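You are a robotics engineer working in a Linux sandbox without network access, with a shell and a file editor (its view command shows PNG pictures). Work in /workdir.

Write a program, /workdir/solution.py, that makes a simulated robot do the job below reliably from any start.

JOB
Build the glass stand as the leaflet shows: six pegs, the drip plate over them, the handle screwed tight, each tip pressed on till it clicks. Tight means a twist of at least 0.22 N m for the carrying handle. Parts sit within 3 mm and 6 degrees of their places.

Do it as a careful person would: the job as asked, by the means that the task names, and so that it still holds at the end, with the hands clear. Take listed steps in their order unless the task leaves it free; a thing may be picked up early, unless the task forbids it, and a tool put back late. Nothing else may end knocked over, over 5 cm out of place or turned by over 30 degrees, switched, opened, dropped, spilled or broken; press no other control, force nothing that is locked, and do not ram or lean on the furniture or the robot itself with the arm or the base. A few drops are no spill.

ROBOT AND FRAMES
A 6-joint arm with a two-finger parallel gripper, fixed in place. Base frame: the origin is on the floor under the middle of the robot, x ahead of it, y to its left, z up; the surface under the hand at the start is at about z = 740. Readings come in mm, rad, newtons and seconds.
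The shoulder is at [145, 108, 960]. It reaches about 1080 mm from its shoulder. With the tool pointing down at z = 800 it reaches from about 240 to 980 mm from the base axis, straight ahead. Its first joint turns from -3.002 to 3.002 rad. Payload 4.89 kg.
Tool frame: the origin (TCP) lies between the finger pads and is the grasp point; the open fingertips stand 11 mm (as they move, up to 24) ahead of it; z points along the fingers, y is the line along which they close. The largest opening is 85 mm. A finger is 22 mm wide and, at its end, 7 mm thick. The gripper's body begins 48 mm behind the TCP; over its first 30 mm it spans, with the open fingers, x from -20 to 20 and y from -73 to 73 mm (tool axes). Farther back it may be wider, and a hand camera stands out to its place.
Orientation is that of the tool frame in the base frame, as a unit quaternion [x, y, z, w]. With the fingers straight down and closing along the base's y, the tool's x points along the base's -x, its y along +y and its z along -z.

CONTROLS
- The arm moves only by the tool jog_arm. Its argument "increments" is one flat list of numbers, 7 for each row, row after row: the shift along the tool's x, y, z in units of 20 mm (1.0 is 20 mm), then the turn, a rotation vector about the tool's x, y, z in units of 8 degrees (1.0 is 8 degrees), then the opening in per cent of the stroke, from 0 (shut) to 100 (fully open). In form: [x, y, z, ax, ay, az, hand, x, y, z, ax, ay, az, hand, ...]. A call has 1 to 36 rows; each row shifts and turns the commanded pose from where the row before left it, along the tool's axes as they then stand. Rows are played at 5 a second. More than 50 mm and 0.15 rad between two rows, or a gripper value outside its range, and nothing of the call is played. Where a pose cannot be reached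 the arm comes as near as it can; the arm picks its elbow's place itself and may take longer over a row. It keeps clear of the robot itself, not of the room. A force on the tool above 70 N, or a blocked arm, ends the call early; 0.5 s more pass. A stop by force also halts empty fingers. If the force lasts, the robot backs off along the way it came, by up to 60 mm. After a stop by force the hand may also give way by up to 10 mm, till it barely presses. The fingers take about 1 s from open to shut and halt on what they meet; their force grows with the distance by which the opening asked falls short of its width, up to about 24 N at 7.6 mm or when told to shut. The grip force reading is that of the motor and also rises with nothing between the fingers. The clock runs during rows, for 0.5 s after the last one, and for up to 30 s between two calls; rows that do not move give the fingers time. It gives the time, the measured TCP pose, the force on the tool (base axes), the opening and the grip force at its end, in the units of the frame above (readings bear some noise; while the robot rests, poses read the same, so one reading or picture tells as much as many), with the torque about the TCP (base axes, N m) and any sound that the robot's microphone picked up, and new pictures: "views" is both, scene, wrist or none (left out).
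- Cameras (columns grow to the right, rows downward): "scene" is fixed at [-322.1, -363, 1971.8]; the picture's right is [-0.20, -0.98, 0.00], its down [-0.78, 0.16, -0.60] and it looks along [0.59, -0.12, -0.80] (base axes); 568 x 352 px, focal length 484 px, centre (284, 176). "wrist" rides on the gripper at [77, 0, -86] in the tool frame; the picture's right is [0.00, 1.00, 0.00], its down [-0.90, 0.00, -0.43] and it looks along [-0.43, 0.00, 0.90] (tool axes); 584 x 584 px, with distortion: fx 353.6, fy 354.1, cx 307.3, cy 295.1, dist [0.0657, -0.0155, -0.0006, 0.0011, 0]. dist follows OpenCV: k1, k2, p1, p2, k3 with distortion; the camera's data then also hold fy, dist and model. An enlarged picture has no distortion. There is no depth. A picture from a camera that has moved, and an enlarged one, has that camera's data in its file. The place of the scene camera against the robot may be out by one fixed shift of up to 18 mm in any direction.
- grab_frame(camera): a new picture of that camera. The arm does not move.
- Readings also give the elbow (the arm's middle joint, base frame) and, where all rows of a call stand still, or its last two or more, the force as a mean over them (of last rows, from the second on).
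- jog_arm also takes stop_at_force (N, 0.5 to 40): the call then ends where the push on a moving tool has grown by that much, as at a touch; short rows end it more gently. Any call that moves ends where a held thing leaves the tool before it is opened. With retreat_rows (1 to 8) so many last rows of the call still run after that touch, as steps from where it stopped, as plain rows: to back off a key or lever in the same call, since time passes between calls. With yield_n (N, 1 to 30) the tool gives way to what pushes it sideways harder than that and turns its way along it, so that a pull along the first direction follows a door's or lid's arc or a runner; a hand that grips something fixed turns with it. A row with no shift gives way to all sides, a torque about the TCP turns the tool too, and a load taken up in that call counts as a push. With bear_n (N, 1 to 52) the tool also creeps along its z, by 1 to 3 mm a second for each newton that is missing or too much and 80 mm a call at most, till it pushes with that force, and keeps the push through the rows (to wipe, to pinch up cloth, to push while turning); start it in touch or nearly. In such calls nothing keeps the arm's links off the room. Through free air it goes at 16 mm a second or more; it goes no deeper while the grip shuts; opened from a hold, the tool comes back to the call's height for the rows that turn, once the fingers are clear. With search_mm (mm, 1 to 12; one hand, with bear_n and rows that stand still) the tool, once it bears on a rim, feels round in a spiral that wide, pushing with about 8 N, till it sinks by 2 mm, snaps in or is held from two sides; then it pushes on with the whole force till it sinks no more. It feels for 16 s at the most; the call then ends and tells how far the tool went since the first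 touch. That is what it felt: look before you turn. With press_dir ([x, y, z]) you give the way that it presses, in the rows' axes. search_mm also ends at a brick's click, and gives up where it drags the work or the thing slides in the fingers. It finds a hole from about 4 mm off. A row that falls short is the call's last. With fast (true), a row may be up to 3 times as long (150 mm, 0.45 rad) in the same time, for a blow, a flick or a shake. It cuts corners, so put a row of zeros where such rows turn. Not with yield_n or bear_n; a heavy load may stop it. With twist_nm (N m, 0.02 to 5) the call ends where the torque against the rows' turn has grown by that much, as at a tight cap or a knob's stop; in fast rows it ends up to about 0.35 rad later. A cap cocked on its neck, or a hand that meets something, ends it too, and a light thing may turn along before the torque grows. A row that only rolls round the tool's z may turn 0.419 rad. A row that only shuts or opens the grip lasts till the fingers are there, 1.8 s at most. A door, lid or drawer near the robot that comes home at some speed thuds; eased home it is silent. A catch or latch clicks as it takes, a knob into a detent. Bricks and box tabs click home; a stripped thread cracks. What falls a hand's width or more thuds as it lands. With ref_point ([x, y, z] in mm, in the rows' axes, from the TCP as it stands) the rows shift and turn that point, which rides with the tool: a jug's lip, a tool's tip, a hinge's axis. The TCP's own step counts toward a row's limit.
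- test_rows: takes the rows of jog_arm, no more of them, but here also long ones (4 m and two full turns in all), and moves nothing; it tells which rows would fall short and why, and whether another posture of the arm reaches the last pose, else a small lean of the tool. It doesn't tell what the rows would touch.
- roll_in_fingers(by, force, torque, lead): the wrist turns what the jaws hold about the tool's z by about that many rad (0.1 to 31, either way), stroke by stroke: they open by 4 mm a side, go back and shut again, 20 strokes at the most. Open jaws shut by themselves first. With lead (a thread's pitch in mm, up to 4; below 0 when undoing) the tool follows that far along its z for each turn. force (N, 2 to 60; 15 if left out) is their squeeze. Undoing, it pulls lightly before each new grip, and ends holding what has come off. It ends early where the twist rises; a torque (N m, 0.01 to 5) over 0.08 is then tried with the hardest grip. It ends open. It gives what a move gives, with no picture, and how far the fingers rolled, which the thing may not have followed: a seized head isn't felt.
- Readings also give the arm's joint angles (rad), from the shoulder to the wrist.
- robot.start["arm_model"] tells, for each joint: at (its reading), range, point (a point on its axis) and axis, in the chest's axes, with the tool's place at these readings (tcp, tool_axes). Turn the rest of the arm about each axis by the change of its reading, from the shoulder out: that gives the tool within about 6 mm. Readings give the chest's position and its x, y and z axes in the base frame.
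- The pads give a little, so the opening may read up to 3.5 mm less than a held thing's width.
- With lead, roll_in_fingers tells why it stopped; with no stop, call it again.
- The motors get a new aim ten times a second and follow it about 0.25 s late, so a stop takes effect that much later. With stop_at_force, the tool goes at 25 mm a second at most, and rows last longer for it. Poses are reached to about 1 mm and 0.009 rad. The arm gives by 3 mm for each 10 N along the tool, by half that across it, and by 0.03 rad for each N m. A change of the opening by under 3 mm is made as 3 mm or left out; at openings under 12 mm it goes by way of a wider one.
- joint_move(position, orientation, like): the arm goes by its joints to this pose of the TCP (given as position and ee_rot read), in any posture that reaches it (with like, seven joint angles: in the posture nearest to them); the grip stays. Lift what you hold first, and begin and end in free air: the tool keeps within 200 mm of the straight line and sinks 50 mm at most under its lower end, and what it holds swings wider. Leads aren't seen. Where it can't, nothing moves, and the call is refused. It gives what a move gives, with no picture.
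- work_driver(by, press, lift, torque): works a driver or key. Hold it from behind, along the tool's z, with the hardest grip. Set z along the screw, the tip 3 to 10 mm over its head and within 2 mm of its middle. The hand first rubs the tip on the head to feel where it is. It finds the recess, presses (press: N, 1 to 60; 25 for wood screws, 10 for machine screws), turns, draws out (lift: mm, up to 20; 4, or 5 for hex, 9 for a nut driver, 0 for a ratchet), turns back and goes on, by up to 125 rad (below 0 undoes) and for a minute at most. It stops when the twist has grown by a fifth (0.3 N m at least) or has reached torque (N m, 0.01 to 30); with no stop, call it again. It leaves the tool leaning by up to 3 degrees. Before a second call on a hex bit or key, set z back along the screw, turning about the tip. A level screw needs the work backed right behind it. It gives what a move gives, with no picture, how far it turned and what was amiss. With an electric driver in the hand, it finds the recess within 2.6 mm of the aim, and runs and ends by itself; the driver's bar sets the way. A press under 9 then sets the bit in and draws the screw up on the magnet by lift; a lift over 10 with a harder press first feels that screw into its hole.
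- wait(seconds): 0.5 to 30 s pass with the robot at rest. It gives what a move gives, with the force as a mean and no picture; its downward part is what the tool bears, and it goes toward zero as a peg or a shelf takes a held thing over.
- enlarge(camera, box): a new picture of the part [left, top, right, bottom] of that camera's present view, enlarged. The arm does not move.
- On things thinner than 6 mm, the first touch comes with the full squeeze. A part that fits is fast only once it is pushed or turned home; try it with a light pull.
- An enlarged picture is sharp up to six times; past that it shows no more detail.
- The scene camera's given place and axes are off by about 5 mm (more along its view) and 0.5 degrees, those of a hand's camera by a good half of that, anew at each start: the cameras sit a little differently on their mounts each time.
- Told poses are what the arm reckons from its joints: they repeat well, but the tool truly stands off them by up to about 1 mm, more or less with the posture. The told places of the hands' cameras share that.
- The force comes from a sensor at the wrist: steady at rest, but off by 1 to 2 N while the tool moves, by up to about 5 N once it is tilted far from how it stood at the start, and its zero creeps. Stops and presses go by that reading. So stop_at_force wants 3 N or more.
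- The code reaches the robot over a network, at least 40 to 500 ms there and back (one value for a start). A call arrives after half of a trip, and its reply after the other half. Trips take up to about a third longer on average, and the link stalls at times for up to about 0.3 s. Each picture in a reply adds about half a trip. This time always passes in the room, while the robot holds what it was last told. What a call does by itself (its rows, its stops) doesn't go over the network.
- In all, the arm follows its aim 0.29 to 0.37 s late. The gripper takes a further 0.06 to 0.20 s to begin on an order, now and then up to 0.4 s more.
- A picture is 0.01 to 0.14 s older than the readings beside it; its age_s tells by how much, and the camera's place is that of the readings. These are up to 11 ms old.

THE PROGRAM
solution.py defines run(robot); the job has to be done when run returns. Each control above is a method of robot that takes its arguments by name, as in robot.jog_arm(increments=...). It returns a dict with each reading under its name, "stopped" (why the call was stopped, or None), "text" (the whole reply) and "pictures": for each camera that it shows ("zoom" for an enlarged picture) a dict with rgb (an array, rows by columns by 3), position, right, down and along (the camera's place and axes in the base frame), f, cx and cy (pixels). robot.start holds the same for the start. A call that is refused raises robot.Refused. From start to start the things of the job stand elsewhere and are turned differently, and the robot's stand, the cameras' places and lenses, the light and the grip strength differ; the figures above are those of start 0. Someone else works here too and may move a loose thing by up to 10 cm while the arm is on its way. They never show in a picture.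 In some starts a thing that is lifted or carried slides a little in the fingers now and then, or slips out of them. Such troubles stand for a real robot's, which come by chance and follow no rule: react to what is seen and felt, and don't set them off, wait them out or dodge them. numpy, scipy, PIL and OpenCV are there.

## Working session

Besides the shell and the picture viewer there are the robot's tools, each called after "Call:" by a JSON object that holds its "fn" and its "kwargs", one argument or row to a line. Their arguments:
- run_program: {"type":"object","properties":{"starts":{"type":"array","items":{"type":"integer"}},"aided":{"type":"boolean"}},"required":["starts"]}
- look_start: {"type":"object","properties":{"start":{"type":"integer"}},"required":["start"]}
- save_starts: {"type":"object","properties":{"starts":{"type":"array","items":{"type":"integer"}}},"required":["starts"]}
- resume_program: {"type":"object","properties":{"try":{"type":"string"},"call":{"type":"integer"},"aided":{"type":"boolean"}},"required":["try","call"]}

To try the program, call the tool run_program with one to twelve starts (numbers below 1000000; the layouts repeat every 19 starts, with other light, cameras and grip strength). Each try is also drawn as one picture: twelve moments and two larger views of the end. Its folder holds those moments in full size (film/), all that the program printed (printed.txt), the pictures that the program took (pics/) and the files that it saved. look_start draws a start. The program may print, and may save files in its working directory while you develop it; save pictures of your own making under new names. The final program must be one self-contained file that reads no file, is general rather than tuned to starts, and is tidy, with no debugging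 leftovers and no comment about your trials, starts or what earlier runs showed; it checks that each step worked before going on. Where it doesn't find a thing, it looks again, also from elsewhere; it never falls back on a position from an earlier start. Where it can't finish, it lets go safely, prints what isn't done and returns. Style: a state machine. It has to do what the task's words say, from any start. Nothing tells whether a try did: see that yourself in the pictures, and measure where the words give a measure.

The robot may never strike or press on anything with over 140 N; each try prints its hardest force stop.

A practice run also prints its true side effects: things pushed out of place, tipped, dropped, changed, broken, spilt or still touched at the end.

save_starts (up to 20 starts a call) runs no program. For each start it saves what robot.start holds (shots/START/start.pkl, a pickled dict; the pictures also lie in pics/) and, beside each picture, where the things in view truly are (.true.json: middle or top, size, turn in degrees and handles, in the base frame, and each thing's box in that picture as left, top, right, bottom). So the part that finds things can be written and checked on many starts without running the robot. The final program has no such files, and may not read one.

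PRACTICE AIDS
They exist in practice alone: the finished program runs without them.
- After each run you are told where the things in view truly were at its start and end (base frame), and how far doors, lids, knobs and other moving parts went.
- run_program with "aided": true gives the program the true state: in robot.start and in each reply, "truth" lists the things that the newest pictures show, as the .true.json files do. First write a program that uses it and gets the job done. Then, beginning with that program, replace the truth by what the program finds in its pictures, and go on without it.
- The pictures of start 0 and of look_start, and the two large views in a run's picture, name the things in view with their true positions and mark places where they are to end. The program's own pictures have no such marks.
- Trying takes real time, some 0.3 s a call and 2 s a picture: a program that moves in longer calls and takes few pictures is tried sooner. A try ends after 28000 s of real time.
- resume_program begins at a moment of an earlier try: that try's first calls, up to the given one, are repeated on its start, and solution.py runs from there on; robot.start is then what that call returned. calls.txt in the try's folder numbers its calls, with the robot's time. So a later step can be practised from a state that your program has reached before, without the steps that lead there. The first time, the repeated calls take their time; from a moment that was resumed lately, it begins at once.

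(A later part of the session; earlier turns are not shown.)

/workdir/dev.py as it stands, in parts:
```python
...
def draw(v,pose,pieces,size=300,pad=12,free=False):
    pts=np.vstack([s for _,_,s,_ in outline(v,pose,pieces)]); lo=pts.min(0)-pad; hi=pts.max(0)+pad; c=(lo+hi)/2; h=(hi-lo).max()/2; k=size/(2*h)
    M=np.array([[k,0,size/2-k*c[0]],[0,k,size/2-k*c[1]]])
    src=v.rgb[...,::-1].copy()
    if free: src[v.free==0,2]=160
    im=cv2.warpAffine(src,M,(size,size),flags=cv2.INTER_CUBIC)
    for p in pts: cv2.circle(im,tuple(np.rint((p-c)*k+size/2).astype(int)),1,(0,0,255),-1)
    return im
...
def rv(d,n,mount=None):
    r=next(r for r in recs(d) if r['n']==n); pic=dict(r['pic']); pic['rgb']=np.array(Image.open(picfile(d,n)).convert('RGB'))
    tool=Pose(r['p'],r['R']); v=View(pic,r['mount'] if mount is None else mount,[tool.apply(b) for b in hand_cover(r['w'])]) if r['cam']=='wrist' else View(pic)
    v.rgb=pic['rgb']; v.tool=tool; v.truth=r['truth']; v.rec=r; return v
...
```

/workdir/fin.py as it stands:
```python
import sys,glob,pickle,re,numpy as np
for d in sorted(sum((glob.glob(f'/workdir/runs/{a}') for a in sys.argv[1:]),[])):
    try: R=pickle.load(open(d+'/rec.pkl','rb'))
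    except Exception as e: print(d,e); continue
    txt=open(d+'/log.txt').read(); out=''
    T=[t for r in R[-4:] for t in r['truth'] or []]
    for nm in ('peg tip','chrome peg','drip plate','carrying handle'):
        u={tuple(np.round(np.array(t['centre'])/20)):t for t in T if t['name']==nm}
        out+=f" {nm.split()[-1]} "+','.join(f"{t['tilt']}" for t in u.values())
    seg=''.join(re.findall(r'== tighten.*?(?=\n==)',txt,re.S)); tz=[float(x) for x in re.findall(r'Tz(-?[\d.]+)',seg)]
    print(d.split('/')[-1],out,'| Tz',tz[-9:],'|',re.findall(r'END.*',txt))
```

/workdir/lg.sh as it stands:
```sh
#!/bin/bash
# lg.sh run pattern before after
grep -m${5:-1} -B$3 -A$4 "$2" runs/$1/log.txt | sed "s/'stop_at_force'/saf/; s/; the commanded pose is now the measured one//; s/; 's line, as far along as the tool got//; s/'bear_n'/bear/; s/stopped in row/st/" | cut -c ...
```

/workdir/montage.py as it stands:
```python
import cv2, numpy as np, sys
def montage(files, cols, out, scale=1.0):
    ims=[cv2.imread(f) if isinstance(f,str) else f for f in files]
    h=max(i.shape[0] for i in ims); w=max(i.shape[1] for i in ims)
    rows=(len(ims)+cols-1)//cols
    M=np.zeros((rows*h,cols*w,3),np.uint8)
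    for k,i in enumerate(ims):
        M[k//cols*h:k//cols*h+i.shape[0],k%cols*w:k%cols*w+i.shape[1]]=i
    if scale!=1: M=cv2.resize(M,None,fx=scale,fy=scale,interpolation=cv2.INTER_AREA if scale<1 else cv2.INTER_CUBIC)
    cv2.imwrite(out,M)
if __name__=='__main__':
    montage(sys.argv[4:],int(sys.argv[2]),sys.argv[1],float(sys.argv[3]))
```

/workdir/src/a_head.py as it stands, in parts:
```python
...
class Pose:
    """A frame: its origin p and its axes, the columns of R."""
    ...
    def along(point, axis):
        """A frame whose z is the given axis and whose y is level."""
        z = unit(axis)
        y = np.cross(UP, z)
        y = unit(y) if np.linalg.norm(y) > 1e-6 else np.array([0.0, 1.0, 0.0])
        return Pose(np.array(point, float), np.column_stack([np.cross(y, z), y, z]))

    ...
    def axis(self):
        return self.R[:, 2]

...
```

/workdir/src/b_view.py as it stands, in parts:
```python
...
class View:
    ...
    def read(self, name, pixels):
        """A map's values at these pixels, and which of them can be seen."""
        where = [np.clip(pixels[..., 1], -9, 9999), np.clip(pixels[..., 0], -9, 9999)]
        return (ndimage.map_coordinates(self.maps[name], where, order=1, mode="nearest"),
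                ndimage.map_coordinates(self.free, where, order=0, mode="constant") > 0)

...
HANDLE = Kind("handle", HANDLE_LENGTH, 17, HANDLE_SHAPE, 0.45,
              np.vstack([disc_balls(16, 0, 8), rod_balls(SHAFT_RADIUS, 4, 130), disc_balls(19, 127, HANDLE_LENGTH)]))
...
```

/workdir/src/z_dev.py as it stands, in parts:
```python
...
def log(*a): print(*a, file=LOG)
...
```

Call:
{"fn": "run_program", "kwargs": {
  "starts": [165,166,167,168,169,170,171,172,173,178,179,180]
}}

```text
start 165: the program ran to its end; ended at 705 s after 366 calls; force stops 0; side effects: none; picture: runs/026_start165/film.png
truly, at the start (base frame, mm): chrome peg middle [363.0, -554.0, 813.0], turned -135.0 degrees; chrome peg middle [327.0, -589.0, 813.0], turned -135.0 degrees; chrome peg middle [292.0, -624.0, 813.0], turned -135.0 degrees; chrome peg middle [398.0, -589.0, 813.0], turned -135.0 degrees; chrome peg middle [363.0, -624.0, 813.0], turned -135.0 degrees; chrome peg middle [327.0, -660.0, 813.0], turned -135.0 degrees; drip plate middle [716.0, -102.0, 752.0], turned -179.0 degrees; carrying handle middle [563.0, -239.0, 815.0], turned -143.0 degrees; peg tip middle [450.0, -181.0, 750.0], turned -21.0 degrees; peg tip middle [217.0, -670.0, 750.0], turned -156.0 degrees; peg tip middle [325.0, -262.0, 750.0], turned 48.0 degrees; peg tip middle [155.0, -527.0, 750.0], turned 61.0 degrees; peg tip middle [291.0, -417.0, 750.0], turned 125.0 degrees; peg tip middle [161.0, -594.0, 750.0], turned -128.0 degrees
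truly, at the end (base frame, mm): chrome peg middle [557.0, -331.0, 813.0], turned -135.0 degrees; chrome peg middle [580.0, -418.0, 813.0], turned -134.0 degrees; chrome peg middle [517.0, -482.0, 813.0], turned -135.0 degrees; chrome peg middle [470.0, -308.0, 813.0], turned -134.0 degrees; chrome peg middle [406.0, -371.0, 813.0], turned -135.0 degrees; chrome peg middle [430.0, -458.0, 813.0], turned -135.0 degrees; drip plate middle [494.0, -394.0, 778.0], turned 165.0 degrees; carrying handle middle [494.0, -395.0, 865.0], turned -143.0 degrees; peg tip middle [557.0, -331.0, 878.0], turned 100.0 degrees; peg tip middle [406.0, -371.0, 878.0], turned -140.0 degrees; peg tip middle [517.0, -482.0, 878.0], turned -11.0 degrees; peg tip middle [430.0, -458.0, 878.0], turned -118.0 degrees; peg tip middle [580.0, -418.0, 878.0], turned 94.0 degrees; peg tip middle [470.0, -308.0, 878.0], turned 158.0 degrees
The glass stand is built.

start 166: the program ran to its end; ended at 737 s after 404 calls; force stops 0; side effects: none; picture: runs/026_start166/film.png
truly, at the start (base frame, mm): chrome peg middle [434.0, -553.0, 813.0], turned -135.0 degrees; chrome peg middle [398.0, -589.0, 813.0], turned -135.0 degrees; chrome peg middle [363.0, -624.0, 813.0], turned -135.0 degrees; chrome peg middle [469.0, -589.0, 813.0], turned -135.0 degrees; chrome peg middle [434.0, -624.0, 813.0], turned -135.0 degrees; chrome peg middle [398.0, -660.0, 813.0], turned -135.0 degrees; drip plate middle [783.0, -129.0, 752.0], turned -50.0 degrees; carrying handle middle [696.0, -282.0, 758.0], turned 107.0 degrees; peg tip middle [233.0, -513.0, 750.0], turned 150.0 degrees; peg tip middle [317.0, -471.0, 750.0], turned 40.0 degrees; peg tip middle [303.0, -364.0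, 750.0], turned -167.0 degrees; peg tip middle [548.0, -595.0, 750.0], turned 168.0 degrees; peg tip middle [394.0, -276.0, 750.0], turned 105.0 degrees; peg tip middle [282.0, -418.0, 750.0], turned -72.0 degrees; glass stand base middle [564.0, -394.0, 771.0], turned -135.0 degrees
truly, at the end (base frame, mm): chrome peg middle [628.0, -331.0, 813.0], turned -135.0 degrees; chrome peg middle [651.0, -418.0, 813.0], turned -135.0 degrees; chrome peg middle [588.0, -481.0, 813.0], turned -136.0 degrees; chrome peg middle [541.0, -307.0, 813.0], turned -135.0 degrees; chrome peg middle [477.0, -371.0, 813.0], turned -135.0 degrees; chrome peg middle [501.0, -457.0, 813.0], turned -135.0 degrees; drip plate middle [565.0, -394.0, 778.0], turned -75.0 degrees; carrying handle middle [564.0, -394.0, 865.0], turned -177.0 degrees; peg tip middle [477.0, -371.0, 878.0], turned 164.0 degrees; peg tip middle [628.0, -331.0, 878.0], turned 159.0 degrees; peg tip middle [500.0, -457.0, 878.0], turned 13.0 degrees; peg tip middle [651.0, -418.0, 878.0], turned 139.0 degrees; peg tip middle [588.0, -481.0, 878.0], turned 44.0 degrees; peg tip middle [541.0, -307.0, 878.0], turned -146.0 degrees
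set_down: the arm did not get where it was sent (stopped in row 5: the held thing left the tool; the commanded pose is now the measured one)
The glass stand is built.

start 167: the program ran to its end; ended at 777 s after 368 calls; force stops 0; side effects: none; picture: runs/026_start167/film.png
truly, at the start (base frame, mm): chrome peg middle [433.0, -624.0, 813.0], turned -135.0 degrees; chrome peg middle [398.0, -660.0, 813.0], turned -135.0 degrees; chrome peg middle [363.0, -695.0, 813.0], turned -135.0 degrees; chrome peg middle [469.0, -660.0, 813.0], turned -135.0 degrees; chrome peg middle [433.0, -695.0, 813.0], turned -135.0 degrees; chrome peg middle [398.0, -730.0, 813.0], turned -135.0 degrees; drip plate middle [775.0, -157.0, 752.0], turned 126.0 degrees; carrying handle middle [515.0, -266.0, 758.0], turned 87.0 degrees; peg tip middle [218.0, -656.0, 750.0], turned -126.0 degrees; peg tip middle [345.0, -417.0, 750.0], turned -156.0 degrees; peg tip middle [262.0, -554.0, 750.0], turned -144.0 degrees; peg tip middle [607.0, -640.0, 750.0], turned -14.0 degrees; peg tip middle [501.0, -729.0, 750.0], turned -173.0 degrees; peg tip middle [278.0, -674.0, 750.0], turned 45.0 degrees; glass stand base middle [564.0, -465.0, 771.0], turned -135.0 degrees
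truly, at the end (base frame, mm): chrome peg middle [627.0, -401.0, 813.0], turned -134.0 degrees; chrome peg middle [651.0, -488.0, 813.0], turned -135.0 degrees; chrome peg middle [588.0, -552.0, 813.0], turned -135.0 degrees; chrome peg middle [540.0, -378.0, 813.0], turned -135.0 degrees; chrome peg middle [477.0, -442.0, 813.0], turned -135.0 degrees; chrome peg middle [501.0, -529.0, 813.0], turned -135.0 degrees; drip plate middle [564.0, -464.0, 778.0], turned 105.0 degrees; carrying handle middle [564.0, -465.0, 865.0], turned -178.0 degrees; peg tip middle [477.0, -442.0, 878.0], turned -112.0 degrees; peg tip middle [588.0, -552.0, 878.0], turned 144.0 degrees; peg tip middle [501.0, -529.0, 878.0], turned 35.0 degrees; peg tip middle [651.0, -488.0, 878.0], turned -44.0 degrees; peg tip middle [627.0, -401.0, 879.0], turned -53.0 degrees; peg tip middle [540.0, -378.0, 878.0], turned -30.0 degrees
The glass stand is built.

start 168: the program ran to its end; ended at 730 s after 371 calls; force stops 0; side effects: none; picture: runs/026_start168/film.png
truly, at the start (base frame, mm): chrome peg middle [434.0, -553.0, 813.0], turned -135.0 degrees; chrome peg middle [398.0, -589.0, 813.0], turned -135.0 degrees; chrome peg middle [363.0, -624.0, 813.0], turned -135.0 degrees; chrome peg middle [469.0, -589.0, 813.0], turned -135.0 degrees; chrome peg middle [434.0, -624.0, 813.0], turned -135.0 degrees; chrome peg middle [398.0, -660.0, 813.0], turned -135.0 degrees; drip plate middle [745.0, -101.0, 752.0], turned 148.0 degrees; carrying handle middle [459.0, -207.0, 758.0], turned 86.0 degrees; peg tip middle [420.0, -725.0, 750.0], turned -106.0 degrees; peg tip middle [228.0, -447.0, 750.0], turned -14.0 degrees; peg tip middle [689.0, -511.0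, 750.0], turned -92.0 degrees; peg tip middle [368.0, -397.0, 750.0], turned -64.0 degrees; peg tip middle [428.0, -492.0, 750.0], turned -33.0 degrees; peg tip middle [492.0, -702.0, 750.0], turned -170.0 degrees; glass stand base middle [564.0, -394.0, 771.0], turned -135.0 degrees
truly, at the end (base frame, mm): chrome peg middle [628.0, -331.0, 813.0], turned -135.0 degrees; chrome peg middle [651.0, -418.0, 813.0], turned -135.0 degrees; chrome peg middle [588.0, -481.0, 813.0], turned -135.0 degrees; chrome peg middle [541.0, -308.0, 813.0], turned -135.0 degrees; chrome peg middle [477.0, -371.0, 813.0], turned -135.0 degrees; chrome peg middle [501.0, -458.0, 813.0], turned -135.0 degrees; drip plate middle [564.0, -394.0, 778.0], turned 165.0 degrees; carrying handle middle [564.0, -394.0, 865.0], turned -159.0 degrees; peg tip middle [477.0, -371.0, 878.0], turned -76.0 degrees; peg tip middle [541.0, -308.0, 878.0], turned -90.0 degrees; peg tip middle [588.0, -481.0, 878.0], turned 179.0 degrees; peg tip middle [628.0, -331.0, 878.0], turned 56.0 degrees; peg tip middle [651.0, -418.0, 878.0], turned -123.0 degrees; peg tip middle [501.0, -458.0, 878.0], turned 10.0 degrees
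The glass stand is built.

start 169: the program ran to its end; ended at 887 s after 379 calls; force stops 0; side effects: none; picture: runs/026_start169/film.png
truly, at the start (base frame, mm): chrome peg middle [469.0, -589.0, 813.0], turned -135.0 degrees; chrome peg middle [434.0, -624.0, 813.0], turned -135.0 degrees; chrome peg middle [398.0, -660.0, 813.0], turned -135.0 degrees; chrome peg middle [504.0, -624.0, 813.0], turned -135.0 degrees; chrome peg middle [469.0, -660.0, 813.0], turned -135.0 degrees; chrome peg middle [434.0, -695.0, 813.0], turned -135.0 degrees; drip plate middle [870.0, -203.0, 752.0], turned -128.0 degrees; carrying handle middle [392.0, -332.0, 758.0], turned 23.0 degrees; peg tip middle [218.0, -643.0, 750.0], turned -92.0 degrees; peg tip middle [448.0, -493.0, 750.0], turned 57.0 degrees; peg tip middle [590.0, -651.0, 750.0], turned 38.0 degrees; peg tip middle [621.0, -245.0, 750.0], turned 0.0 degrees; peg tip middle [323.0, -556.0, 750.0], turned 69.0 degrees; peg tip middle [250.0, -480.0, 750.0], turned -25.0 degrees
truly, at the end (base frame, mm): chrome peg middle [667.0, -371.0, 813.0], turned -139.0 degrees; chrome peg middle [685.0, -459.0, 813.0], turned -138.0 degrees; chrome peg middle [617.0, -519.0, 813.0], turned -139.0 degrees; chrome peg middle [582.0, -343.0, 813.0], turned -139.0 degrees; chrome peg middle [515.0, -402.0, 813.0], turned -139.0 degrees; chrome peg middle [532.0, -490.0, 813.0], turned -139.0 degrees; drip plate middle [600.0, -431.0, 778.0], turned -139.0 degrees; carrying handle middle [600.0, -431.0, 865.0], turned 65.0 degrees; peg tip middle [515.0, -402.0, 878.0], turned -77.0 degrees; peg tip middle [685.0, -459.0, 878.0], turned 27.0 degrees; peg tip middle [667.0, -371.0,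 878.0], turned 157.0 degrees; peg tip middle [617.0, -519.0, 878.0], turned -60.0 degrees; peg tip middle [532.0, -490.0, 879.0], turned -112.0 degrees; peg tip middle [582.0, -343.0, 878.0], turned -100.0 degrees
The glass stand is built.

start 170: the program ran to its end; ended at 772 s after 380 calls; force stops 0; side effects: none; picture: runs/026_start170/film.png
truly, at the start (base frame, mm): chrome peg middle [328.0, -589.0, 813.0], turned -135.0 degrees; chrome peg middle [292.0, -624.0, 813.0], turned -135.0 degrees; chrome peg middle [257.0, -660.0, 813.0], turned -135.0 degrees; chrome peg middle [363.0, -624.0, 813.0], turned -135.0 degrees; chrome peg middle [328.0, -660.0, 813.0], turned -135.0 degrees; chrome peg middle [292.0, -695.0, 813.0], turned -135.0 degrees; drip plate middle [722.0, -214.0, 752.0], turned 57.0 degrees; carrying handle middle [550.0, -152.0, 758.0], turned 48.0 degrees; peg tip middle [423.0, -252.0, 750.0], turned 146.0 degrees; peg tip middle [401.0, -777.0, 750.0], turned -78.0 degrees; peg tip middle [431.0, -734.0, 750.0], turned -12.0 degrees; peg tip middle [165.0, -741.0, 750.0], turned -100.0 degrees; peg tip middle [69.0, -522.0, 750.0], turned -30.0 degrees; peg tip middle [151.0, -659.0, 750.0], turned 14.0 degrees; glass stand base middle [458.0, -430.0, 771.0], turned -135.0 degrees; leaflet middle [686.0, -630.0, 873.0], turned -129.0 degrees
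truly, at the end (base frame, mm): chrome peg middle [522.0, -366.0, 813.0], turned -135.0 degrees; chrome peg middle [545.0, -453.0, 813.0], turned -135.0 degrees; chrome peg middle [481.0, -517.0, 813.0], turned -135.0 degrees; chrome peg middle [435.0, -343.0, 813.0], turned -135.0 degrees; chrome peg middle [371.0, -407.0, 813.0], turned -135.0 degrees; chrome peg middle [395.0, -493.0, 813.0], turned -135.0 degrees; drip plate middle [458.0, -430.0, 778.0], turned 45.0 degrees; carrying handle middle [458.0, -430.0, 865.0], turned 177.0 degrees; peg tip middle [545.0, -453.0, 878.0], turned 116.0 degrees; peg tip middle [522.0, -366.0, 878.0], turned 41.0 degrees; peg tip middle [481.0, -517.0, 878.0], turned -101.0 degrees; peg tip middle [371.0, -407.0, 878.0], turned -71.0 degrees; peg tip middle [435.0, -343.0, 878.0], turned -119.0 degrees; peg tip middle [394.0, -493.0, 878.0], turned -164.0 degrees
The glass stand is built.

start 171: the program ran to its end; ended at 784 s after 364 calls; force stops 0; side effects: none; picture: runs/026_start171/film.png
truly, at the start (base frame, mm): chrome peg middle [363.0, -624.0, 813.0], turned -135.0 degrees; chrome peg middle [327.0, -660.0, 813.0], turned -135.0 degrees; chrome peg middle [292.0, -695.0, 813.0], turned -135.0 degrees; chrome peg middle [398.0, -660.0, 813.0], turned -135.0 degrees; chrome peg middle [363.0, -695.0, 813.0], turned -135.0 degrees; chrome peg middle [327.0, -730.0, 813.0], turned -135.0 degrees; drip plate middle [831.0, -278.0, 752.0], turned -35.0 degrees; carrying handle middle [649.0, -359.0, 758.0], turned -30.0 degrees; peg tip middle [273.0, -464.0, 750.0], turned -64.0 degrees; peg tip middle [247.0, -573.0, 750.0], turned 100.0 degrees; peg tip middle [372.0, -560.0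, 750.0], turned 111.0 degrees; peg tip middle [393.0, -345.0, 750.0], turned -33.0 degrees; peg tip middle [316.0, -806.0, 750.0], turned -97.0 degrees; peg tip middle [213.0, -475.0, 750.0], turned -151.0 degrees; glass stand base middle [494.0, -465.0, 771.0], turned -135.0 degrees
truly, at the end (base frame, mm): chrome peg middle [557.0, -402.0, 813.0], turned -135.0 degrees; chrome peg middle [580.0, -489.0, 813.0], turned -135.0 degrees; chrome peg middle [517.0, -552.0, 813.0], turned -135.0 degrees; chrome peg middle [470.0, -378.0, 813.0], turned -135.0 degrees; chrome peg middle [407.0, -442.0, 813.0], turned -135.0 degrees; chrome peg middle [430.0, -529.0, 813.0], turned -135.0 degrees; drip plate middle [494.0, -466.0, 778.0], turned -15.0 degrees; carrying handle middle [494.0, -465.0, 865.0], turned 87.0 degrees; peg tip middle [557.0, -402.0, 878.0], turned 57.0 degrees; peg tip middle [430.0, -529.0, 878.0], turned -78.0 degrees; peg tip middle [580.0, -489.0, 878.0], turned 51.0 degrees; peg tip middle [517.0, -552.0, 878.0], turned -94.0 degrees; peg tip middle [406.0, -442.0, 878.0], turned -44.0 degrees; peg tip middle [470.0, -378.0, 878.0], turned 119.0 degrees
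The glass stand is built.

start 172: the program ran to its end; ended at 734 s after 377 calls; force stops 0; side effects: none; picture: runs/026_start172/film.png
truly, at the start (base frame, mm): chrome peg middle [398.0, -589.0, 813.0], turned -135.0 degrees; chrome peg middle [363.0, -624.0, 813.0], turned -135.0 degrees; chrome peg middle [327.0, -660.0, 813.0], turned -135.0 degrees; chrome peg middle [433.0, -624.0, 813.0], turned -135.0 degrees; chrome peg middle [398.0, -660.0, 813.0], turned -135.0 degrees; chrome peg middle [363.0, -695.0, 813.0], turned -135.0 degrees; drip plate middle [744.0, -129.0, 752.0], turned -173.0 degrees; carrying handle middle [319.0, -473.0, 758.0], turned 172.0 degrees; peg tip middle [434.0, -810.0, 750.0], turned 89.0 degrees; peg tip middle [578.0, -224.0, 750.0], turned 43.0 degrees; peg tip middle [501.0, -607.0, 750.0], turned -137.0 degrees; peg tip middle [213.0, -505.0, 750.0], turned 112.0 degrees; peg tip middle [154.0, -523.0, 750.0], turned 124.0 degrees; peg tip middle [501.0, -711.0, 750.0], turned -30.0 degrees
truly, at the end (base frame, mm): chrome peg middle [592.0, -366.0, 813.0], turned -135.0 degrees; chrome peg middle [616.0, -453.0, 813.0], turned -135.0 degrees; chrome peg middle [552.0, -517.0, 813.0], turned -135.0 degrees; chrome peg middle [505.0, -343.0, 813.0], turned -135.0 degrees; chrome peg middle [442.0, -407.0, 813.0], turned -135.0 degrees; chrome peg middle [465.0, -494.0, 813.0], turned -135.0 degrees; drip plate middle [528.0, -430.0, 778.0], turned 165.0 degrees; carrying handle middle [529.0, -430.0, 865.0], turned -163.0 degrees; peg tip middle [442.0, -407.0, 878.0], turned 104.0 degrees; peg tip middle [552.0, -517.0, 878.0], turned -13.0 degrees; peg tip middle [616.0, -453.0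, 878.0], turned -168.0 degrees; peg tip middle [465.0, -494.0, 878.0], turned -67.0 degrees; peg tip middle [505.0, -343.0, 878.0], turned 48.0 degrees; peg tip middle [592.0, -366.0, 878.0], turned 119.0 degrees
The glass stand is built.

start 173: the program ran to its end; ended at 783 s after 375 calls; force stops 0; side effects: none; picture: runs/026_start173/film.png
truly, at the start (base frame, mm): chrome peg middle [434.0, -624.0, 813.0], turned -135.0 degrees; chrome peg middle [398.0, -660.0, 813.0], turned -135.0 degrees; chrome peg middle [363.0, -695.0, 813.0], turned -135.0 degrees; chrome peg middle [469.0, -660.0, 813.0], turned -135.0 degrees; chrome peg middle [434.0, -695.0, 813.0], turned -135.0 degrees; chrome peg middle [398.0, -730.0, 813.0], turned -135.0 degrees; drip plate middle [748.0, -276.0, 752.0], turned 139.0 degrees; carrying handle middle [457.0, -274.0, 752.0], turned -133.0 degrees; peg tip middle [425.0, -350.0, 750.0], turned -82.0 degrees; peg tip middle [296.0, -515.0, 750.0], turned -138.0 degrees; peg tip middle [302.0, -575.0, 750.0], turned 94.0 degrees; peg tip middle [353.0, -530.0, 750.0], turned 85.0 degrees; peg tip middle [424.0, -546.0, 750.0], turned -119.0 degrees; peg tip middle [265.0, -658.0, 750.0], turned -173.0 degrees; glass stand base middle [564.0, -465.0, 771.0], turned -135.0 degrees
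truly, at the end (base frame, mm): chrome peg middle [628.0, -401.0, 813.0], turned -135.0 degrees; chrome peg middle [651.0, -488.0, 813.0], turned -135.0 degrees; chrome peg middle [587.0, -552.0, 813.0], turned -135.0 degrees; chrome peg middle [541.0, -378.0, 813.0], turned -135.0 degrees; chrome peg middle [477.0, -442.0, 813.0], turned -135.0 degrees; chrome peg middle [501.0, -529.0, 813.0], turned -149.0 degrees; drip plate middle [564.0, -465.0, 778.0], turned 165.0 degrees; carrying handle middle [564.0, -465.0, 865.0], turned -148.0 degrees; peg tip middle [587.0, -552.0, 879.0], turned -142.0 degrees; peg tip middle [501.0, -529.0, 878.0], turned 75.0 degrees; peg tip middle [541.0, -378.0, 878.0], turned 19.0 degrees; peg tip middle [628.0, -401.0, 878.0], turned -169.0 degrees; peg tip middle [651.0, -488.0, 878.0], turned 166.0 degrees; peg tip middle [477.0, -442.0, 878.0], turned -158.0 degrees
fetch: the tip is no longer where it was seen
The glass stand is built.

start 178: the program ran to its end; ended at 804 s after 408 calls; force stops 0; side effects: none; picture: runs/026_start178/film.png
truly, at the start (base frame, mm): chrome peg middle [398.0, -589.0, 813.0], turned -135.0 degrees; chrome peg middle [363.0, -624.0, 813.0], turned -135.0 degrees; chrome peg middle [328.0, -660.0, 813.0], turned -135.0 degrees; chrome peg middle [434.0, -624.0, 813.0], turned -135.0 degrees; chrome peg middle [398.0, -660.0, 813.0], turned -135.0 degrees; chrome peg middle [363.0, -695.0, 813.0], turned -135.0 degrees; drip plate middle [760.0, -218.0, 752.0], turned -48.0 degrees; carrying handle middle [410.0, -246.0, 752.0], turned 50.0 degrees; peg tip middle [253.0, -410.0, 750.0], turned -162.0 degrees; peg tip middle [139.0, -576.0, 750.0],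 turned 31.0 degrees; peg tip middle [172.0, -716.0, 750.0], turned 53.0 degrees; peg tip middle [370.0, -378.0, 750.0], turned 179.0 degrees; peg tip middle [315.0, -404.0, 750.0], turned 54.0 degrees; peg tip middle [462.0, -575.0, 750.0], turned -7.0 degrees; glass stand base middle [529.0, -430.0, 771.0], turned -135.0 degrees
truly, at the end (base frame, mm): chrome peg middle [592.0, -366.0, 813.0], turned -135.0 degrees; chrome peg middle [616.0, -453.0, 813.0], turned -135.0 degrees; chrome peg middle [553.0, -516.0, 813.0], turned -135.0 degrees; chrome peg middle [506.0, -343.0, 813.0], turned -135.0 degrees; chrome peg middle [442.0, -407.0, 813.0], turned -135.0 degrees; chrome peg middle [465.0, -494.0, 813.0], turned -135.0 degrees; drip plate middle [529.0, -430.0, 778.0], turned -75.0 degrees; carrying handle middle [529.0, -430.0, 865.0], turned 76.0 degrees; peg tip middle [465.0, -494.0, 878.0], turned 19.0 degrees; peg tip middle [506.0, -343.0, 878.0], turned -45.0 degrees; peg tip middle [442.0, -407.0, 878.0], turned -157.0 degrees; peg tip middle [553.0, -517.0, 878.0], turned 87.0 degrees; peg tip middle [592.0, -366.0, 878.0], turned 174.0 degrees; peg tip middle [616.0, -453.0, 878.0], turned -67.0 degrees
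fetch: there is no clear way
fetch: the tip is no longer where it was seen
The glass stand is built.

start 179: the program ran to its end; ended at 878 s after 410 calls; force stops 0; side effects: none; picture: runs/026_start179/film.png
truly, at the start (base frame, mm): chrome peg middle [328.0, -518.0, 813.0], turned -135.0 degrees; chrome peg middle [292.0, -554.0, 813.0], turned -135.0 degrees; chrome peg middle [257.0, -589.0, 813.0], turned -135.0 degrees; chrome peg middle [363.0, -554.0, 813.0], turned -135.0 degrees; chrome peg middle [328.0, -589.0, 813.0], turned -135.0 degrees; chrome peg middle [292.0, -624.0, 813.0], turned -135.0 degrees; drip plate middle [610.0, -76.0, 752.0], turned -155.0 degrees; carrying handle middle [371.0, -207.0, 758.0], turned -1.0 degrees; peg tip middle [70.0, -588.0, 750.0], turned 72.0 degrees; peg tip middle [340.0, -683.0, 750.0], turned -137.0 degrees; peg tip middle [300.0, -288.0, 750.0], turned 171.0 degrees; peg tip middle [333.0, -446.0, 750.0], turned -72.0 degrees; peg tip middle [264.0, -336.0, 750.0], turned 29.0 degrees; peg tip middle [293.0, -402.0, 750.0], turned 53.0 degrees
truly, at the end (base frame, mm): chrome peg middle [522.0, -296.0, 813.0], turned -134.0 degrees; chrome peg middle [545.0, -382.0, 813.0], turned -135.0 degrees; chrome peg middle [481.0, -446.0, 813.0], turned -134.0 degrees; chrome peg middle [435.0, -272.0, 813.0], turned -135.0 degrees; chrome peg middle [371.0, -336.0, 813.0], turned -135.0 degrees; chrome peg middle [395.0, -423.0, 813.0], turned -136.0 degrees; drip plate middle [458.0, -360.0, 778.0], turned -135.0 degrees; carrying handle middle [458.0, -359.0, 865.0], turned -169.0 degrees; peg tip middle [371.0, -336.0, 878.0], turned 89.0 degrees; peg tip middle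 [435.0, -272.0, 878.0], turned 148.0 degrees; peg tip middle [522.0, -295.0, 878.0], turned -68.0 degrees; peg tip middle [545.0, -382.0, 878.0], turned -147.0 degrees; peg tip middle [395.0, -423.0, 878.0], turned -153.0 degrees; peg tip middle [481.0, -446.0, 878.0], turned -7.0 degrees
fetch: the handle is no longer where it was seen
The glass stand is built.

start 180: the program ran to its end; ended at 907 s after 388 calls; force stops 0; side effects: none; picture: runs/026_start180/film.png
truly, at the start (base frame, mm): chrome peg middle [434.0, -553.0, 813.0], turned -135.0 degrees; chrome peg middle [398.0, -589.0, 813.0], turned -135.0 degrees; chrome peg middle [363.0, -624.0, 813.0], turned -135.0 degrees; chrome peg middle [469.0, -589.0, 813.0], turned -135.0 degrees; chrome peg middle [434.0, -624.0, 813.0], turned -135.0 degrees; chrome peg middle [398.0, -660.0, 813.0], turned -135.0 degrees; drip plate middle [664.0, -128.0, 752.0], turned -120.0 degrees; carrying handle middle [366.0, -280.0, 758.0], turned -152.0 degrees; peg tip middle [243.0, -456.0, 750.0], turned 104.0 degrees; peg tip middle [383.0, -718.0, 750.0], turned 138.0 degrees; peg tip middle [439.0, -794.0, 750.0], turned -4.0 degrees; peg tip middle [413.0, -339.0, 750.0], turned -148.0 degrees; peg tip middle [383.0, -409.0, 750.0], turned -50.0 degrees; peg tip middle [332.0, -535.0, 750.0], turned -163.0 degrees; glass stand base middle [564.0, -394.0, 771.0], turned -135.0 degrees
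truly, at the end (base frame, mm): chrome peg middle [627.0, -330.0, 813.0], turned -135.0 degrees; chrome peg middle [651.0, -417.0, 813.0], turned -135.0 degrees; chrome peg middle [588.0, -481.0, 813.0], turned -135.0 degrees; chrome peg middle [540.0, -307.0, 813.0], turned -135.0 degrees; chrome peg middle [477.0, -371.0, 813.0], turned -135.0 degrees; chrome peg middle [501.0, -458.0, 813.0], turned -135.0 degrees; drip plate middle [564.0, -394.0, 778.0], turned -135.0 degrees; carrying handle middle [564.0, -394.0, 865.0], turned -162.0 degrees; peg tip middle [501.0, -458.0, 878.0], turned -76.0 degrees; peg tip middle [540.0, -307.0, 878.0], turned 47.0 degrees; peg tip middle [477.0, -371.0, 878.0], turned 8.0 degrees; peg tip middle [651.0, -417.0, 879.0], turned 167.0 degrees; peg tip middle [588.0, -481.0, 878.0], turned -110.0 degrees; peg tip middle [627.0, -330.0, 878.0], turned -43.0 degrees
The glass stand is built.
```

```bash
cd /workdir; python3 fin.py '026_*'; W=180 ./lg.sh 026_start166 TROUBLE 6 0; W=180 ./lg.sh 026_start178 'no clear way' 8 0; for s in 173 178 179; do python3 - <<E
txt=open('runs/026_start$s/log.txt').read().split('\n')
for i,l in enumerate(txt):
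    if 'no longer' in l:
        print($s,[x[:90] for x in txt[i-6:i] if x.startswith(('==','  fit'))])
        a=[x for x in txt[:i] if x.startswith('  fitted')][-1]; b=[x for x in txt[i:] if x.startswith('  fitted')][0]
        A,B=(eval(x[x.index('loose')+6:x.index('missing')]) for x in (a,b))
        print('   new:',[t for t in B if all(abs(t[1]-u[1])+abs(t[2]-u[2])>8 for u in A)])
E
done; grep -n "== set_\|== tighten\|fit ?" runs/026_start169/log.txt | cut -c1-110 | head -40
```

```text
026_start165  tip  peg  plate  handle  | Tz [0.25, 0.31, 0.35, 0.47, -0.01, -0.01, 0.0, -0.01, -0.03] | ['END troubles 0 calls 366 clock 704.9 cpu 21']
026_start166  tip  peg  plate  handle  | Tz [0.43, 0.5, 0.0, -0.02, -0.01, -0.01, -0.01, 0.0, 0.0] | ['END troubles 1 calls 404 clock 736.7 cpu 26']
026_start167  tip  peg  plate  handle  | Tz [-0.46, 0.51, -0.01, -0.04, -0.03, -0.02, -0.02, -0.02, 0.01] | ['END troubles 0 calls 368 clock 776.9 cpu 22']
026_start168  tip  peg  plate  handle  | Tz [0.39, 0.47, 0.01, 0.0, 0.02, 0.02, 0.01, 0.0, 0.01] | ['END troubles 0 calls 371 clock 730.1 cpu 23']
026_start169  tip  peg  plate  handle  | Tz [0.14, 0.23, 0.11, 0.44, -0.01, -0.01, -0.01, -0.01, -0.01] | ['END troubles 0 calls 379 clock 887.3 cpu 23']
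026_start170  tip  peg  plate  handle  | Tz [0.26, 0.36, 0.41, 0.52, 0.0, -0.01, 0.0, 0.01, 0.0] | ['END troubles 0 calls 380 clock 771.6 cpu 22']
026_start171  tip  peg  plate  handle  | Tz [0.24, 0.3, 0.39, 0.48, 0.01, -0.02, 0.0, 0.0, 0.02] | ['END troubles 0 calls 364 clock 784.2 cpu 22']
026_start172  tip  peg  plate  handle  | Tz [0.41, 0.43, -0.03, 0.0, 0.0, 0.0, -0.03, -0.02, 0.01] | ['END troubles 0 calls 377 clock 733.5 cpu 23']
026_start173  tip  peg  plate  handle  | Tz [0.02, -0.35, 0.36, 0.48, 0.0, -0.01, 0.0, 0.0, 0.02] | ['END troubles 1 calls 375 clock 782.5 cpu 24']
026_start178  tip  peg  plate  handle  | Tz [0.42, 0.49, 0.02, 0.01, 0.03, 0.03, 0.03, 0.03, 0.06] | ['END troubles 2 calls 408 clock 803.5 cpu 26']
026_start179  tip  peg  plate  handle  | Tz [0.28, 0.31, 0.39, 0.49, 0.01, 0.01, 0.02, 0.02, 0.03] | ['END troubles 1 calls 410 clock 878.3 cpu 26']
026_start180  tip  peg  plate  handle  | Tz [0.34, 0.44, 0.38, 0.51, 0.02, 0.02, 0.02, 0.03, 0.02] | ['END troubles 0 calls 388 clock 906.3 cpu 23']
  fit handle q0.62 d[0.73 0.03 0.  ] tool[ 39.13  -0.43 164.01] ax[-864.85   -1.19] 
  #180 [300.5] 5r g40  p[706.6, -320.4, 815.2] F[-0.1, -0.2, 0.5] Tz-0.05 w34.3 j6 0.48 
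  #181 [302.9] 9r g40 {saf: 5} p[706.6, -320.4, 773.1] F[-0.2, -0.1, 0.4] Tz-0.05 w34.3 j6 0.48 
  #182 [304.6] 2r g0  p[706.5, -320.3, 773.8] F[-0.6, -0.4, 1.2] Tz-0.06 w14.1 j6 0.48 
== set_down #182 [304.6] 
  #184 [306.2] 34r g0  p[706.6, -320.2, 838.5] F[-0.1, 0.3, 0.7] Tz-0.03 w0.0 j6 0.48 st 5: the held thing left the tool
!! TROUBLE set_down the arm did not get where it was sent (st 5: the held thing left the tool)
  fit handle q0.63 d[-0.34  0.23  1.41] tool[44.79 -0.34 52.27] ax[-839.63    1.95] 
  fit handle q0.63 d[-0.22  1.66  6.06] tool[47.52 -0.23 52.45] ax[-807.23    4.39] 
  fit handle q0.48 d[0.34 2.68 2.67] tool[56.6   0.32 57.61] ax[-830.89   -1.94] 
  fit handle q0.45 d[-0.03 -1.69  0.02] tool[61.96 -0.03 66.76] ax[-807.36    0.34] 
  #184 [330.8] 4r g0  p[479.0, -219.5, 818.4] F[1.1, -1.5, 1.2] Tz-0.19 w13.6 j6 0.955 
  #185 [333.0] 11r g0 {saf: 4} p[478.7, -219.8, 807.7] F[1.8, -1.7, 3.1] Tz-0.25 w13.6 j6 0.955 st 8: touch
  #186 [334.8] 2r g71  p[478.7, -219.8, 807.6] F[1.4, -1.3, 2.6] Tz-0.24 w59.8 j6 0.955 
== fetch #186 [334.8] handle[ 479. -239.  815.]
!! TROUBLE fetch there is no clear way
173 ['== fetch #290 [621.2] tip[ 297. -513.  750.]', '  fit tip q0.38 d[0.04 1.54 0.  ] tool[-0.54 -0.17 76.54] ax[-0.76  1.85] ']
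   new: [('tip', 382, -557, 750, 0)]
178 ['== fetch #355 [703.3] tip[ 172. -716.  750.]', '  fit tip q0.48 d[-1.43 -0.62  0.  ] tool[-3.31  1.22 77.03] ax[ 1.42 -2.44] ']
   new: [('tip', 223, -740, 750, 0)]
179 ["  fitted {'peg': [0, 1, 2, 3, 4, 5], 'drip plate': [0], 'handle': [], 'tip': []} loose [('", '== fetch #177 [346.8] handle[ 372. -208.  759.]', '  fit handle q0.44 d[-0.93  0.26  0.01] tool[-39.58   0.37 146.18] ax[936.34   0.85] ']
   new: []
44:== set_peg #47 [97.3] 
51:  fit ? q0.88 d[-0.53 -0.47  0.  ] tool[ 65.85 -63.42 169.71] ax[0. 2.] 
64:== set_peg #61 [129.0] 
71:  fit ? q0.80 d[ 0.3  -0.58  0.  ] tool[  1.15 -90.69 169.72] ax[-6.21  1.2 ] 
83:== set_peg #74 [158.4] 
90:  fit ? q0.83 d[-0.13  1.01  0.  ] tool[ 87.9   25.06 169.76] ax[-2.    0.01] 
104:== set_peg #89 [191.2] 
111:  fit ? q0.67 d[ 0.66 -0.87  0.  ] tool[-77.24 -45.46 170.87] ax[-3.97 -0.52] 
125:== set_peg #104 [223.5] 
132:  fit ? q0.84 d[-0.37  0.91  0.  ] tool[ 45.57  78.32 170.  ] ax[0.26 1.98] 
145:== set_peg #118 [253.9] 
152:  fit ? q0.68 d[0.28 0.13 0.  ] tool[-45.05  79.04 169.41] ax[-2.77 -5.69] 
179:== set_plate #148 [318.4] 
211:== set_down #177 [386.8] 
230:== set_handle #191 [420.1] 
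237:  fit ? q0.66 d[ 0.04 -0.46  0.  ] tool[  0.12  -0.03 231.44] ax[ 1.42 -1.41] 
242:== tighten #198 [437.0] 
311:== set_tip #268 [636.5] 
319:  fit ? q0.66 d[-0.86  0.65  0.  ] tool[ 91.07   4.17 212.39] ax[-1.72  2.25] 
334:== set_tip #285 [673.4] 
342:  fit ? q0.65 d[0.58 0.2  0.  ] tool[ 90.61   5.66 213.7 ] ax[-1.59  1.22] 
358:== set_tip #303 [713.6] 
366:  fit ? q0.79 d[-0.31 -0.52  0.  ] tool[ 90.15   5.57 213.11] ax[1.85 0.77] 
379:== set_tip #318 [750.2] 
387:  fit ? q0.73 d[0.44 0.06 0.  ] tool[ 90.52   7.16 214.09] ax[ 0.77 -1.85] 
404:== set_tip #337 [792.4] 
412:  fit ? q0.60 d[ 0.12 -0.51  0.  ] tool[ 58.4   68.74 213.75] ax[ 7.73 -2.07] 
427:== set_tip #354 [830.9] 
435:  fit ? q0.78 d[-0.33 -0.63  0.  ] tool[ 90.11   6.23 212.87] ax[-6.21 -1.2 ] 
```

```bash
cd /workdir && sed -n '262,300p' runs/026_start169/log.txt | sed "s/; the commanded pose is now the measured one//" | cut -c1-230;  W=200 ./lg.sh 026_start178 'no clear way' 22 26 | grep -v "pic$\|g100"
```

```text
  #218 [528.0] 36r g71  p[600.3, -430.4, 934.3] F[0.4, 0.2, 0.6] Tz-0.01 w60.5 j6 -1.258 
  #219 [533.2] 20r g71  p[600.4, -430.4, 934.1] F[0.0, 0.1, -0.1] Tz-0.01 w60.5 j6 -2.602 
  #220 [534.6] 2r g71  p[599.8, -429.0, 935.0] F[0.3, -0.2, -0.4] Tz-0.01 w60.0 j6 -2.602 
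  #221 [536.1] 2r g71  p[599.5, -429.9, 934.8] F[-0.1, 0.3, -0.6] Tz-0.02 w60.0 j6 -2.604 
  #222 [538.2] 2r g0  p[600.0, -429.7, 935.2] F[2.2, 0.3, 0.2] Tz0.01 w35.2 j6 -2.604 
  #223 [544.2] 25r g0 {'bear_n': 4, 'twist_nm': 0.15} p[600.2, -429.6, 934.1] F[3.7, 2.1, 4.1] Tz0.04 w35.2 j6 2.295 
  #224 [546.5] 2r g71  p[600.3, -429.5, 934.1] F[-0.4, 0.4, -0.3] Tz0.0 w60.0 j6 2.297 
  #225 [555.0] 36r g71  p[599.1, -429.8, 934.7] F[0.2, 0.1, 0.4] Tz-0.01 w60.0 j6 -1.251 
  #226 [560.0] 20r g71  p[599.3, -429.6, 935.7] F[-0.1, 0.1, 0.3] Tz-0.02 w60.0 j6 -2.599 
  #227 [561.5] 2r g71  p[600.1, -430.0, 935.9] F[-0.3, 0.2, -0.2] Tz-0.02 w60.0 j6 -2.597 
  #228 [563.6] 2r g0  p[599.9, -430.0, 936.1] F[-0.3, 0.6, -0.2] Tz-0.01 w36.0 j6 -2.602 
  #229 [565.8] 25r g0 {'bear_n': 4, 'twist_nm': 0.15} p[599.5, -430.1, 935.0] F[0.1, -0.4, 0.1] Tz-0.13 w36.0 j6 -1.728 stopped in row 7: the torque grew by the amount asked
  #230 [568.1] 2r g0  p[599.5, -430.1, 935.0] F[-0.8, 0.4, 0.4] Tz0.13 w36.0 j6 -1.696 
  #231 [570.6] 2r g0  p[599.5, -430.1, 935.0] F[-1.4, 0.1, -0.2] Tz0.19 w36.0 j6 -1.644 
  #232 [572.0] 2r g0  p[599.5, -430.1, 935.0] F[-0.2, 0.2, -2.7] Tz0.26 w36.0 j6 -1.599 
  #233 [573.5] 2r g0  p[599.4, -430.1, 935.0] F[-1.3, 0.4, -3.0] Tz0.38 w36.0 j6 -1.55 
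  #234 [575.0] 2r g0  p[599.6, -430.1, 934.9] F[-0.3, 0.3, -3.2] Tz0.36 w36.0 j6 -1.501 
  #235 [576.5] 2r g0  p[599.7, -430.1, 934.8] F[-0.1, -0.4, -3.4] Tz0.34 w35.5 j6 -1.447 
  #236 [578.1] 2r g0  p[599.7, -430.1, 934.7] F[0.0, 0.8, -3.1] Tz0.26 w35.5 j6 -1.4 
  #237 [579.8] 2r g0  p[599.9, -430.0, 934.7] F[0.6, 0.7, -3.4] Tz0.14 w35.2 j6 -1.34 
  #238 [581.2] 2r g0  p[600.5, -429.7, 934.9] F[1.5, 1.2, -2.6] Tz0.23 w34.7 j6 -1.293 
  #239 [582.7] 2r g0  p[600.3, -430.6, 934.7] F[2.3, -1.1, -4.2] Tz0.11 w34.7 j6 -1.244 
  #240 [584.2] 2r g0  p[600.3, -430.7, 934.7] F[0.3, 1.1, -3.3] Tz0.44 w34.7 j6 -1.204 
  #241 [587.5] 2r g71  p[599.9, -430.3, 935.0] F[0.2, 0.2, 0.2] Tz-0.01 w59.5 j6 -1.194 
  #243 [589.7] 3r g71  p[600.0, -429.5, 980.7] F[0.2, 0.3, 0.2] Tz-0.01 w60.0 j6 -1.192 
  #244 [591.5] 4r g0  p[600.0, -429.5, 980.4] F[0.2, 0.1, -0.3] Tz-0.01 w0.0 j6 -1.124 
  #245 [593.0] 2r g0  p[600.0, -429.5, 980.4] F[-0.1, 0.4, -0.2] Tz-0.01 w0.0 j6 -1.124 
  #246 [596.0] 14r g0 {'stop_at_force': 4} p[600.0, -429.8, 965.0] F[0.5, 0.2, 0.4] Tz-0.01 w0.0 j6 -1.124 stopped in row 10: touch; 's line, as far along as the tool got
== survey #246 [596.0] 
  #248 [598.0] 2r g0  p[600.0, -429.8, 965.0] F[0.1, 0.6, 0.1] Tz-0.01 w0.0 j6 -1.124 
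  #249 [602.3] 16r g100  p[693.1, -141.7, 1100.5] F[-0.2, 0.5, 0.0] Tz-0.01 w85.1 j6 -1.801 
  #250 pic
  #252 [607.2] 14r g100  p[606.6, -365.2, 1099.8] F[0.5, 0.0, 0.7] Tz-0.01 w85.1 j6 -1.824 
  #253 pic
  #255 [612.4] 14r g100  p[449.7, -546.4, 1099.6] F[0.3, 0.6, 0.5] Tz-0.01 w85.1 j6 -1.843 
  #256 pic
  #258 [617.6] 14r g100  p[242.3, -665.3, 1098.8] F[0.1, 0.3, 0.0] Tz-0.01 w85.1 j6 -1.852 
  #259 pic
  fitted {'peg': [0, 1, 2, 3, 4, 5], 'drip plate': [0], 'handle': [0], 'tip': []} loose [('tip', 218, -643, 750, 0), ('tip', 251, -480, 750, 0), ('tip', 322, -556, 750, 0), ('tip', 590, -653, 750, 0), ('tip', 622, -245, 750, 0), (
  fitted {'peg': [0, 1, 2, 3, 4, 5], 'drip plate': [0], 'handle': [], 'tip': []} loose [('handle', 409, -244, 753, 85), ('tip', 172, -716, 750, 0), ('tip', 139, -575, 750, 0), ('tip', 315, -404, 750, 
== fetch #171 [303.6] handle[ 409. -244.  753.]
  #174 [312.6] 20r g40  p[404.0, -236.8, 878.9] F[0.4, -0.5, 0.0] Tz0.07 w34.3 j6 0.087 
  fit handle q0.71 d[ 0.78 -1.17  0.13] tool[-10.03   1.83 147.61] ax[-817.03   -9.83] 
  #176 [314.6] 5r g40  p[405.3, -237.7, 811.3] F[0.1, -0.2, 0.3] Tz0.06 w34.3 j6 0.093 
  #177 [315.8] 2r g40  p[405.7, -238.7, 811.4] F[0.7, -0.1, 0.4] Tz0.09 w34.3 j6 0.093 
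  #178 [317.0] 2r g40  p[405.8, -238.7, 811.4] F[0.5, -0.3, 0.3] Tz0.09 w34.3 j6 0.093 
  #179 [319.6] 9r g40 {saf: 5} p[405.6, -237.7, 769.2] F[1.1, 0.0, 0.4] Tz0.12 w34.3 j6 0.093 
  #180 [321.2] 2r g0  p[405.6, -237.7, 769.3] F[1.2, 0.0, 0.6] Tz0.12 w13.6 j6 0.093 
== set_down #180 [321.2] 
  #182 [328.8] 33r g0  p[478.7, -222.4, 853.7] F[1.0, -0.8, 1.9] Tz-0.18 w13.6 j6 0.967 
  fit handle q0.63 d[-0.34  0.23  1.41] tool[44.79 -0.34 52.27] ax[-839.63    1.95] 
  fit handle q0.63 d[-0.22  1.66  6.06] tool[47.52 -0.23 52.45] ax[-807.23    4.39] 
  fit handle q0.48 d[0.34 2.68 2.67] tool[56.6   0.32 57.61] ax[-830.89   -1.94] 
  fit handle q0.45 d[-0.03 -1.69  0.02] tool[61.96 -0.03 66.76] ax[-807.36    0.34] 
  #184 [330.8] 4r g0  p[479.0, -219.5, 818.4] F[1.1, -1.5, 1.2] Tz-0.19 w13.6 j6 0.955 
  #185 [333.0] 11r g0 {saf: 4} p[478.7, -219.8, 807.7] F[1.8, -1.7, 3.1] Tz-0.25 w13.6 j6 0.955 st 8: touch
  #186 [334.8] 2r g71  p[478.7, -219.8, 807.6] F[1.4, -1.3, 2.6] Tz-0.24 w59.8 j6 0.955 
== fetch #186 [334.8] handle[ 479. -239.  815.]
!! TROUBLE fetch there is no clear way
== recover #186 [334.8] 
  #187 [336.7] 2r g92  p[478.7, -219.8, 807.6] F[1.5, -1.4, 2.6] Tz-0.24 w78.0 j6 0.955 
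  #188 [339.7] 11r g92  p[478.3, -220.2, 1100.4] F[0.4, -1.1, 2.1] Tz-0.13 w78.0 j6 0.951 
== survey #188 [339.7] 
  #190 [341.0] 2r g92  p[478.3, -220.2, 1100.2] F[0.4, -1.3, 1.7] Tz-0.12 w78.0 j6 0.951 
  fitted {'peg': [0, 1, 2, 3, 4, 5], 'drip plate': [0], 'handle': [], 'tip': []} loose [('handle', 478, -242, 815, 0), ('tip', 172, -716, 750, 0), ('tip', 140, -576, 750, 0), ('tip', 316, -404, 750, 0
== fetch #202 [361.0] handle[ 478. -242.  815.]
  #205 [369.9] 21r g71  p[478.5, -241.8, 938.8] F[0.4, -0.4, 0.7] Tz0.04 w59.8 j6 -1.059 
  fit handle q0.62 d[-0.88  0.23  0.  ] tool[ -0.02   1.27 198.84] ax[ 4.48 -3.45] 
  #207 [371.4] 2r g71  p[477.1, -240.9, 926.0] F[0.3, -0.4, 0.8] Tz0.04 w59.8 j6 -1.066 
  #208 [372.5] 2r g71  p[477.3, -241.9, 925.8] F[0.8, -0.4, 0.9] Tz0.04 w59.8 j6 -1.066 
  #209 [373.7] 2r g71  p[477.3, -241.9, 925.9] F[0.8, -0.3, 1.0] Tz0.04 w59.8 j6 -1.066 
  #210 [376.3] 9r g71 {saf: 5} p[477.9, -241.2, 884.2] F[0.4, -0.4, 1.0] Tz0.03 w59.8 j6 -1.065 
  #211 [378.1] 2r g0  p[477.9, -241.1, 884.4] F[0.4, -0.5, 1.4] Tz0.03 w36.0 j6 -1.065 
== set_handle #211 [378.1] 
```

```bash
cd /workdir && cat > t63.py <<'E'
from dev import *
import re
# collect handle fits in fetch state: (run, n, quality, pose in tool)
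C=[]
for d in sorted(glob.glob('runs/02[0356]_*')):
    d=d[5:]; st=''; n=0; seen=set()
    for l in open(f'runs/{d}/log.txt'):
        if l.startswith('=='): st=l.split()[1]
        m=re.match(r'  #(\d+) pic',l)
        if m: n=int(m.group(1))
        m=re.match(r'  fit handle q([\d.]+) d\[.*?\] tool\[(.*?)\] ax\[(.*?)\]',l)
        if m and n not in seen:
            seen.add(n); ax=np.array(m.group(3).split(),float)/1000
            C.append((d,n,st,float(m.group(1)),np.array(m.group(2).split(),float),ax))
def pose_of(c,v):
    ax=c[5]; z=math.sqrt(max(0,1-ax@ax)); cands=[v.tool@Pose.along(c[4],[*ax,s*z]) for s in (1,-1)]
    if c[2]=='fetch': p=min(cands,key=lambda p:min(abs(p.axis[2]),abs(p.axis[2]-1)))
    else: p=max(cands,key=lambda p:p.axis[2])
    return Pose.along(p.p,p.axis)
if __name__=='__main__':
    ims=[]
    for sel in (lambda c:c[2]=='fetch' and abs(c[5][0])>.3, lambda c:c[2]=='fetch' and abs(c[5][0])<.3, lambda c:c[2]=='set_handle'):
        S=sorted(filter(sel,C),key=lambda c:c[3]); print(len(S),[c[3] for c in S][:12],np.median([c[3] for c in S]))
        row=[]
        for c in S[:4]:
            v=rv(c[0],c[1]); row.append(draw(v,pose_of(c,v),HANDLE.shape,380,15))
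        ims.append(np.hstack(row))
    cv2.imwrite('v1.png',np.vstack(ims))
E
python3 t63.py
```

```text
48 [0.44, 0.46, 0.48, 0.5, 0.5, 0.51, 0.55, 0.56, 0.56, 0.57, 0.58, 0.59] 0.66
52 [0.56, 0.59, 0.62, 0.64, 0.64, 0.64, 0.66, 0.66, 0.66, 0.67, 0.67, 0.67] 0.71
45 [0.38, 0.42, 0.48, 0.51, 0.51, 0.52, 0.52, 0.52, 0.52, 0.53, 0.53, 0.54] 0.57
```

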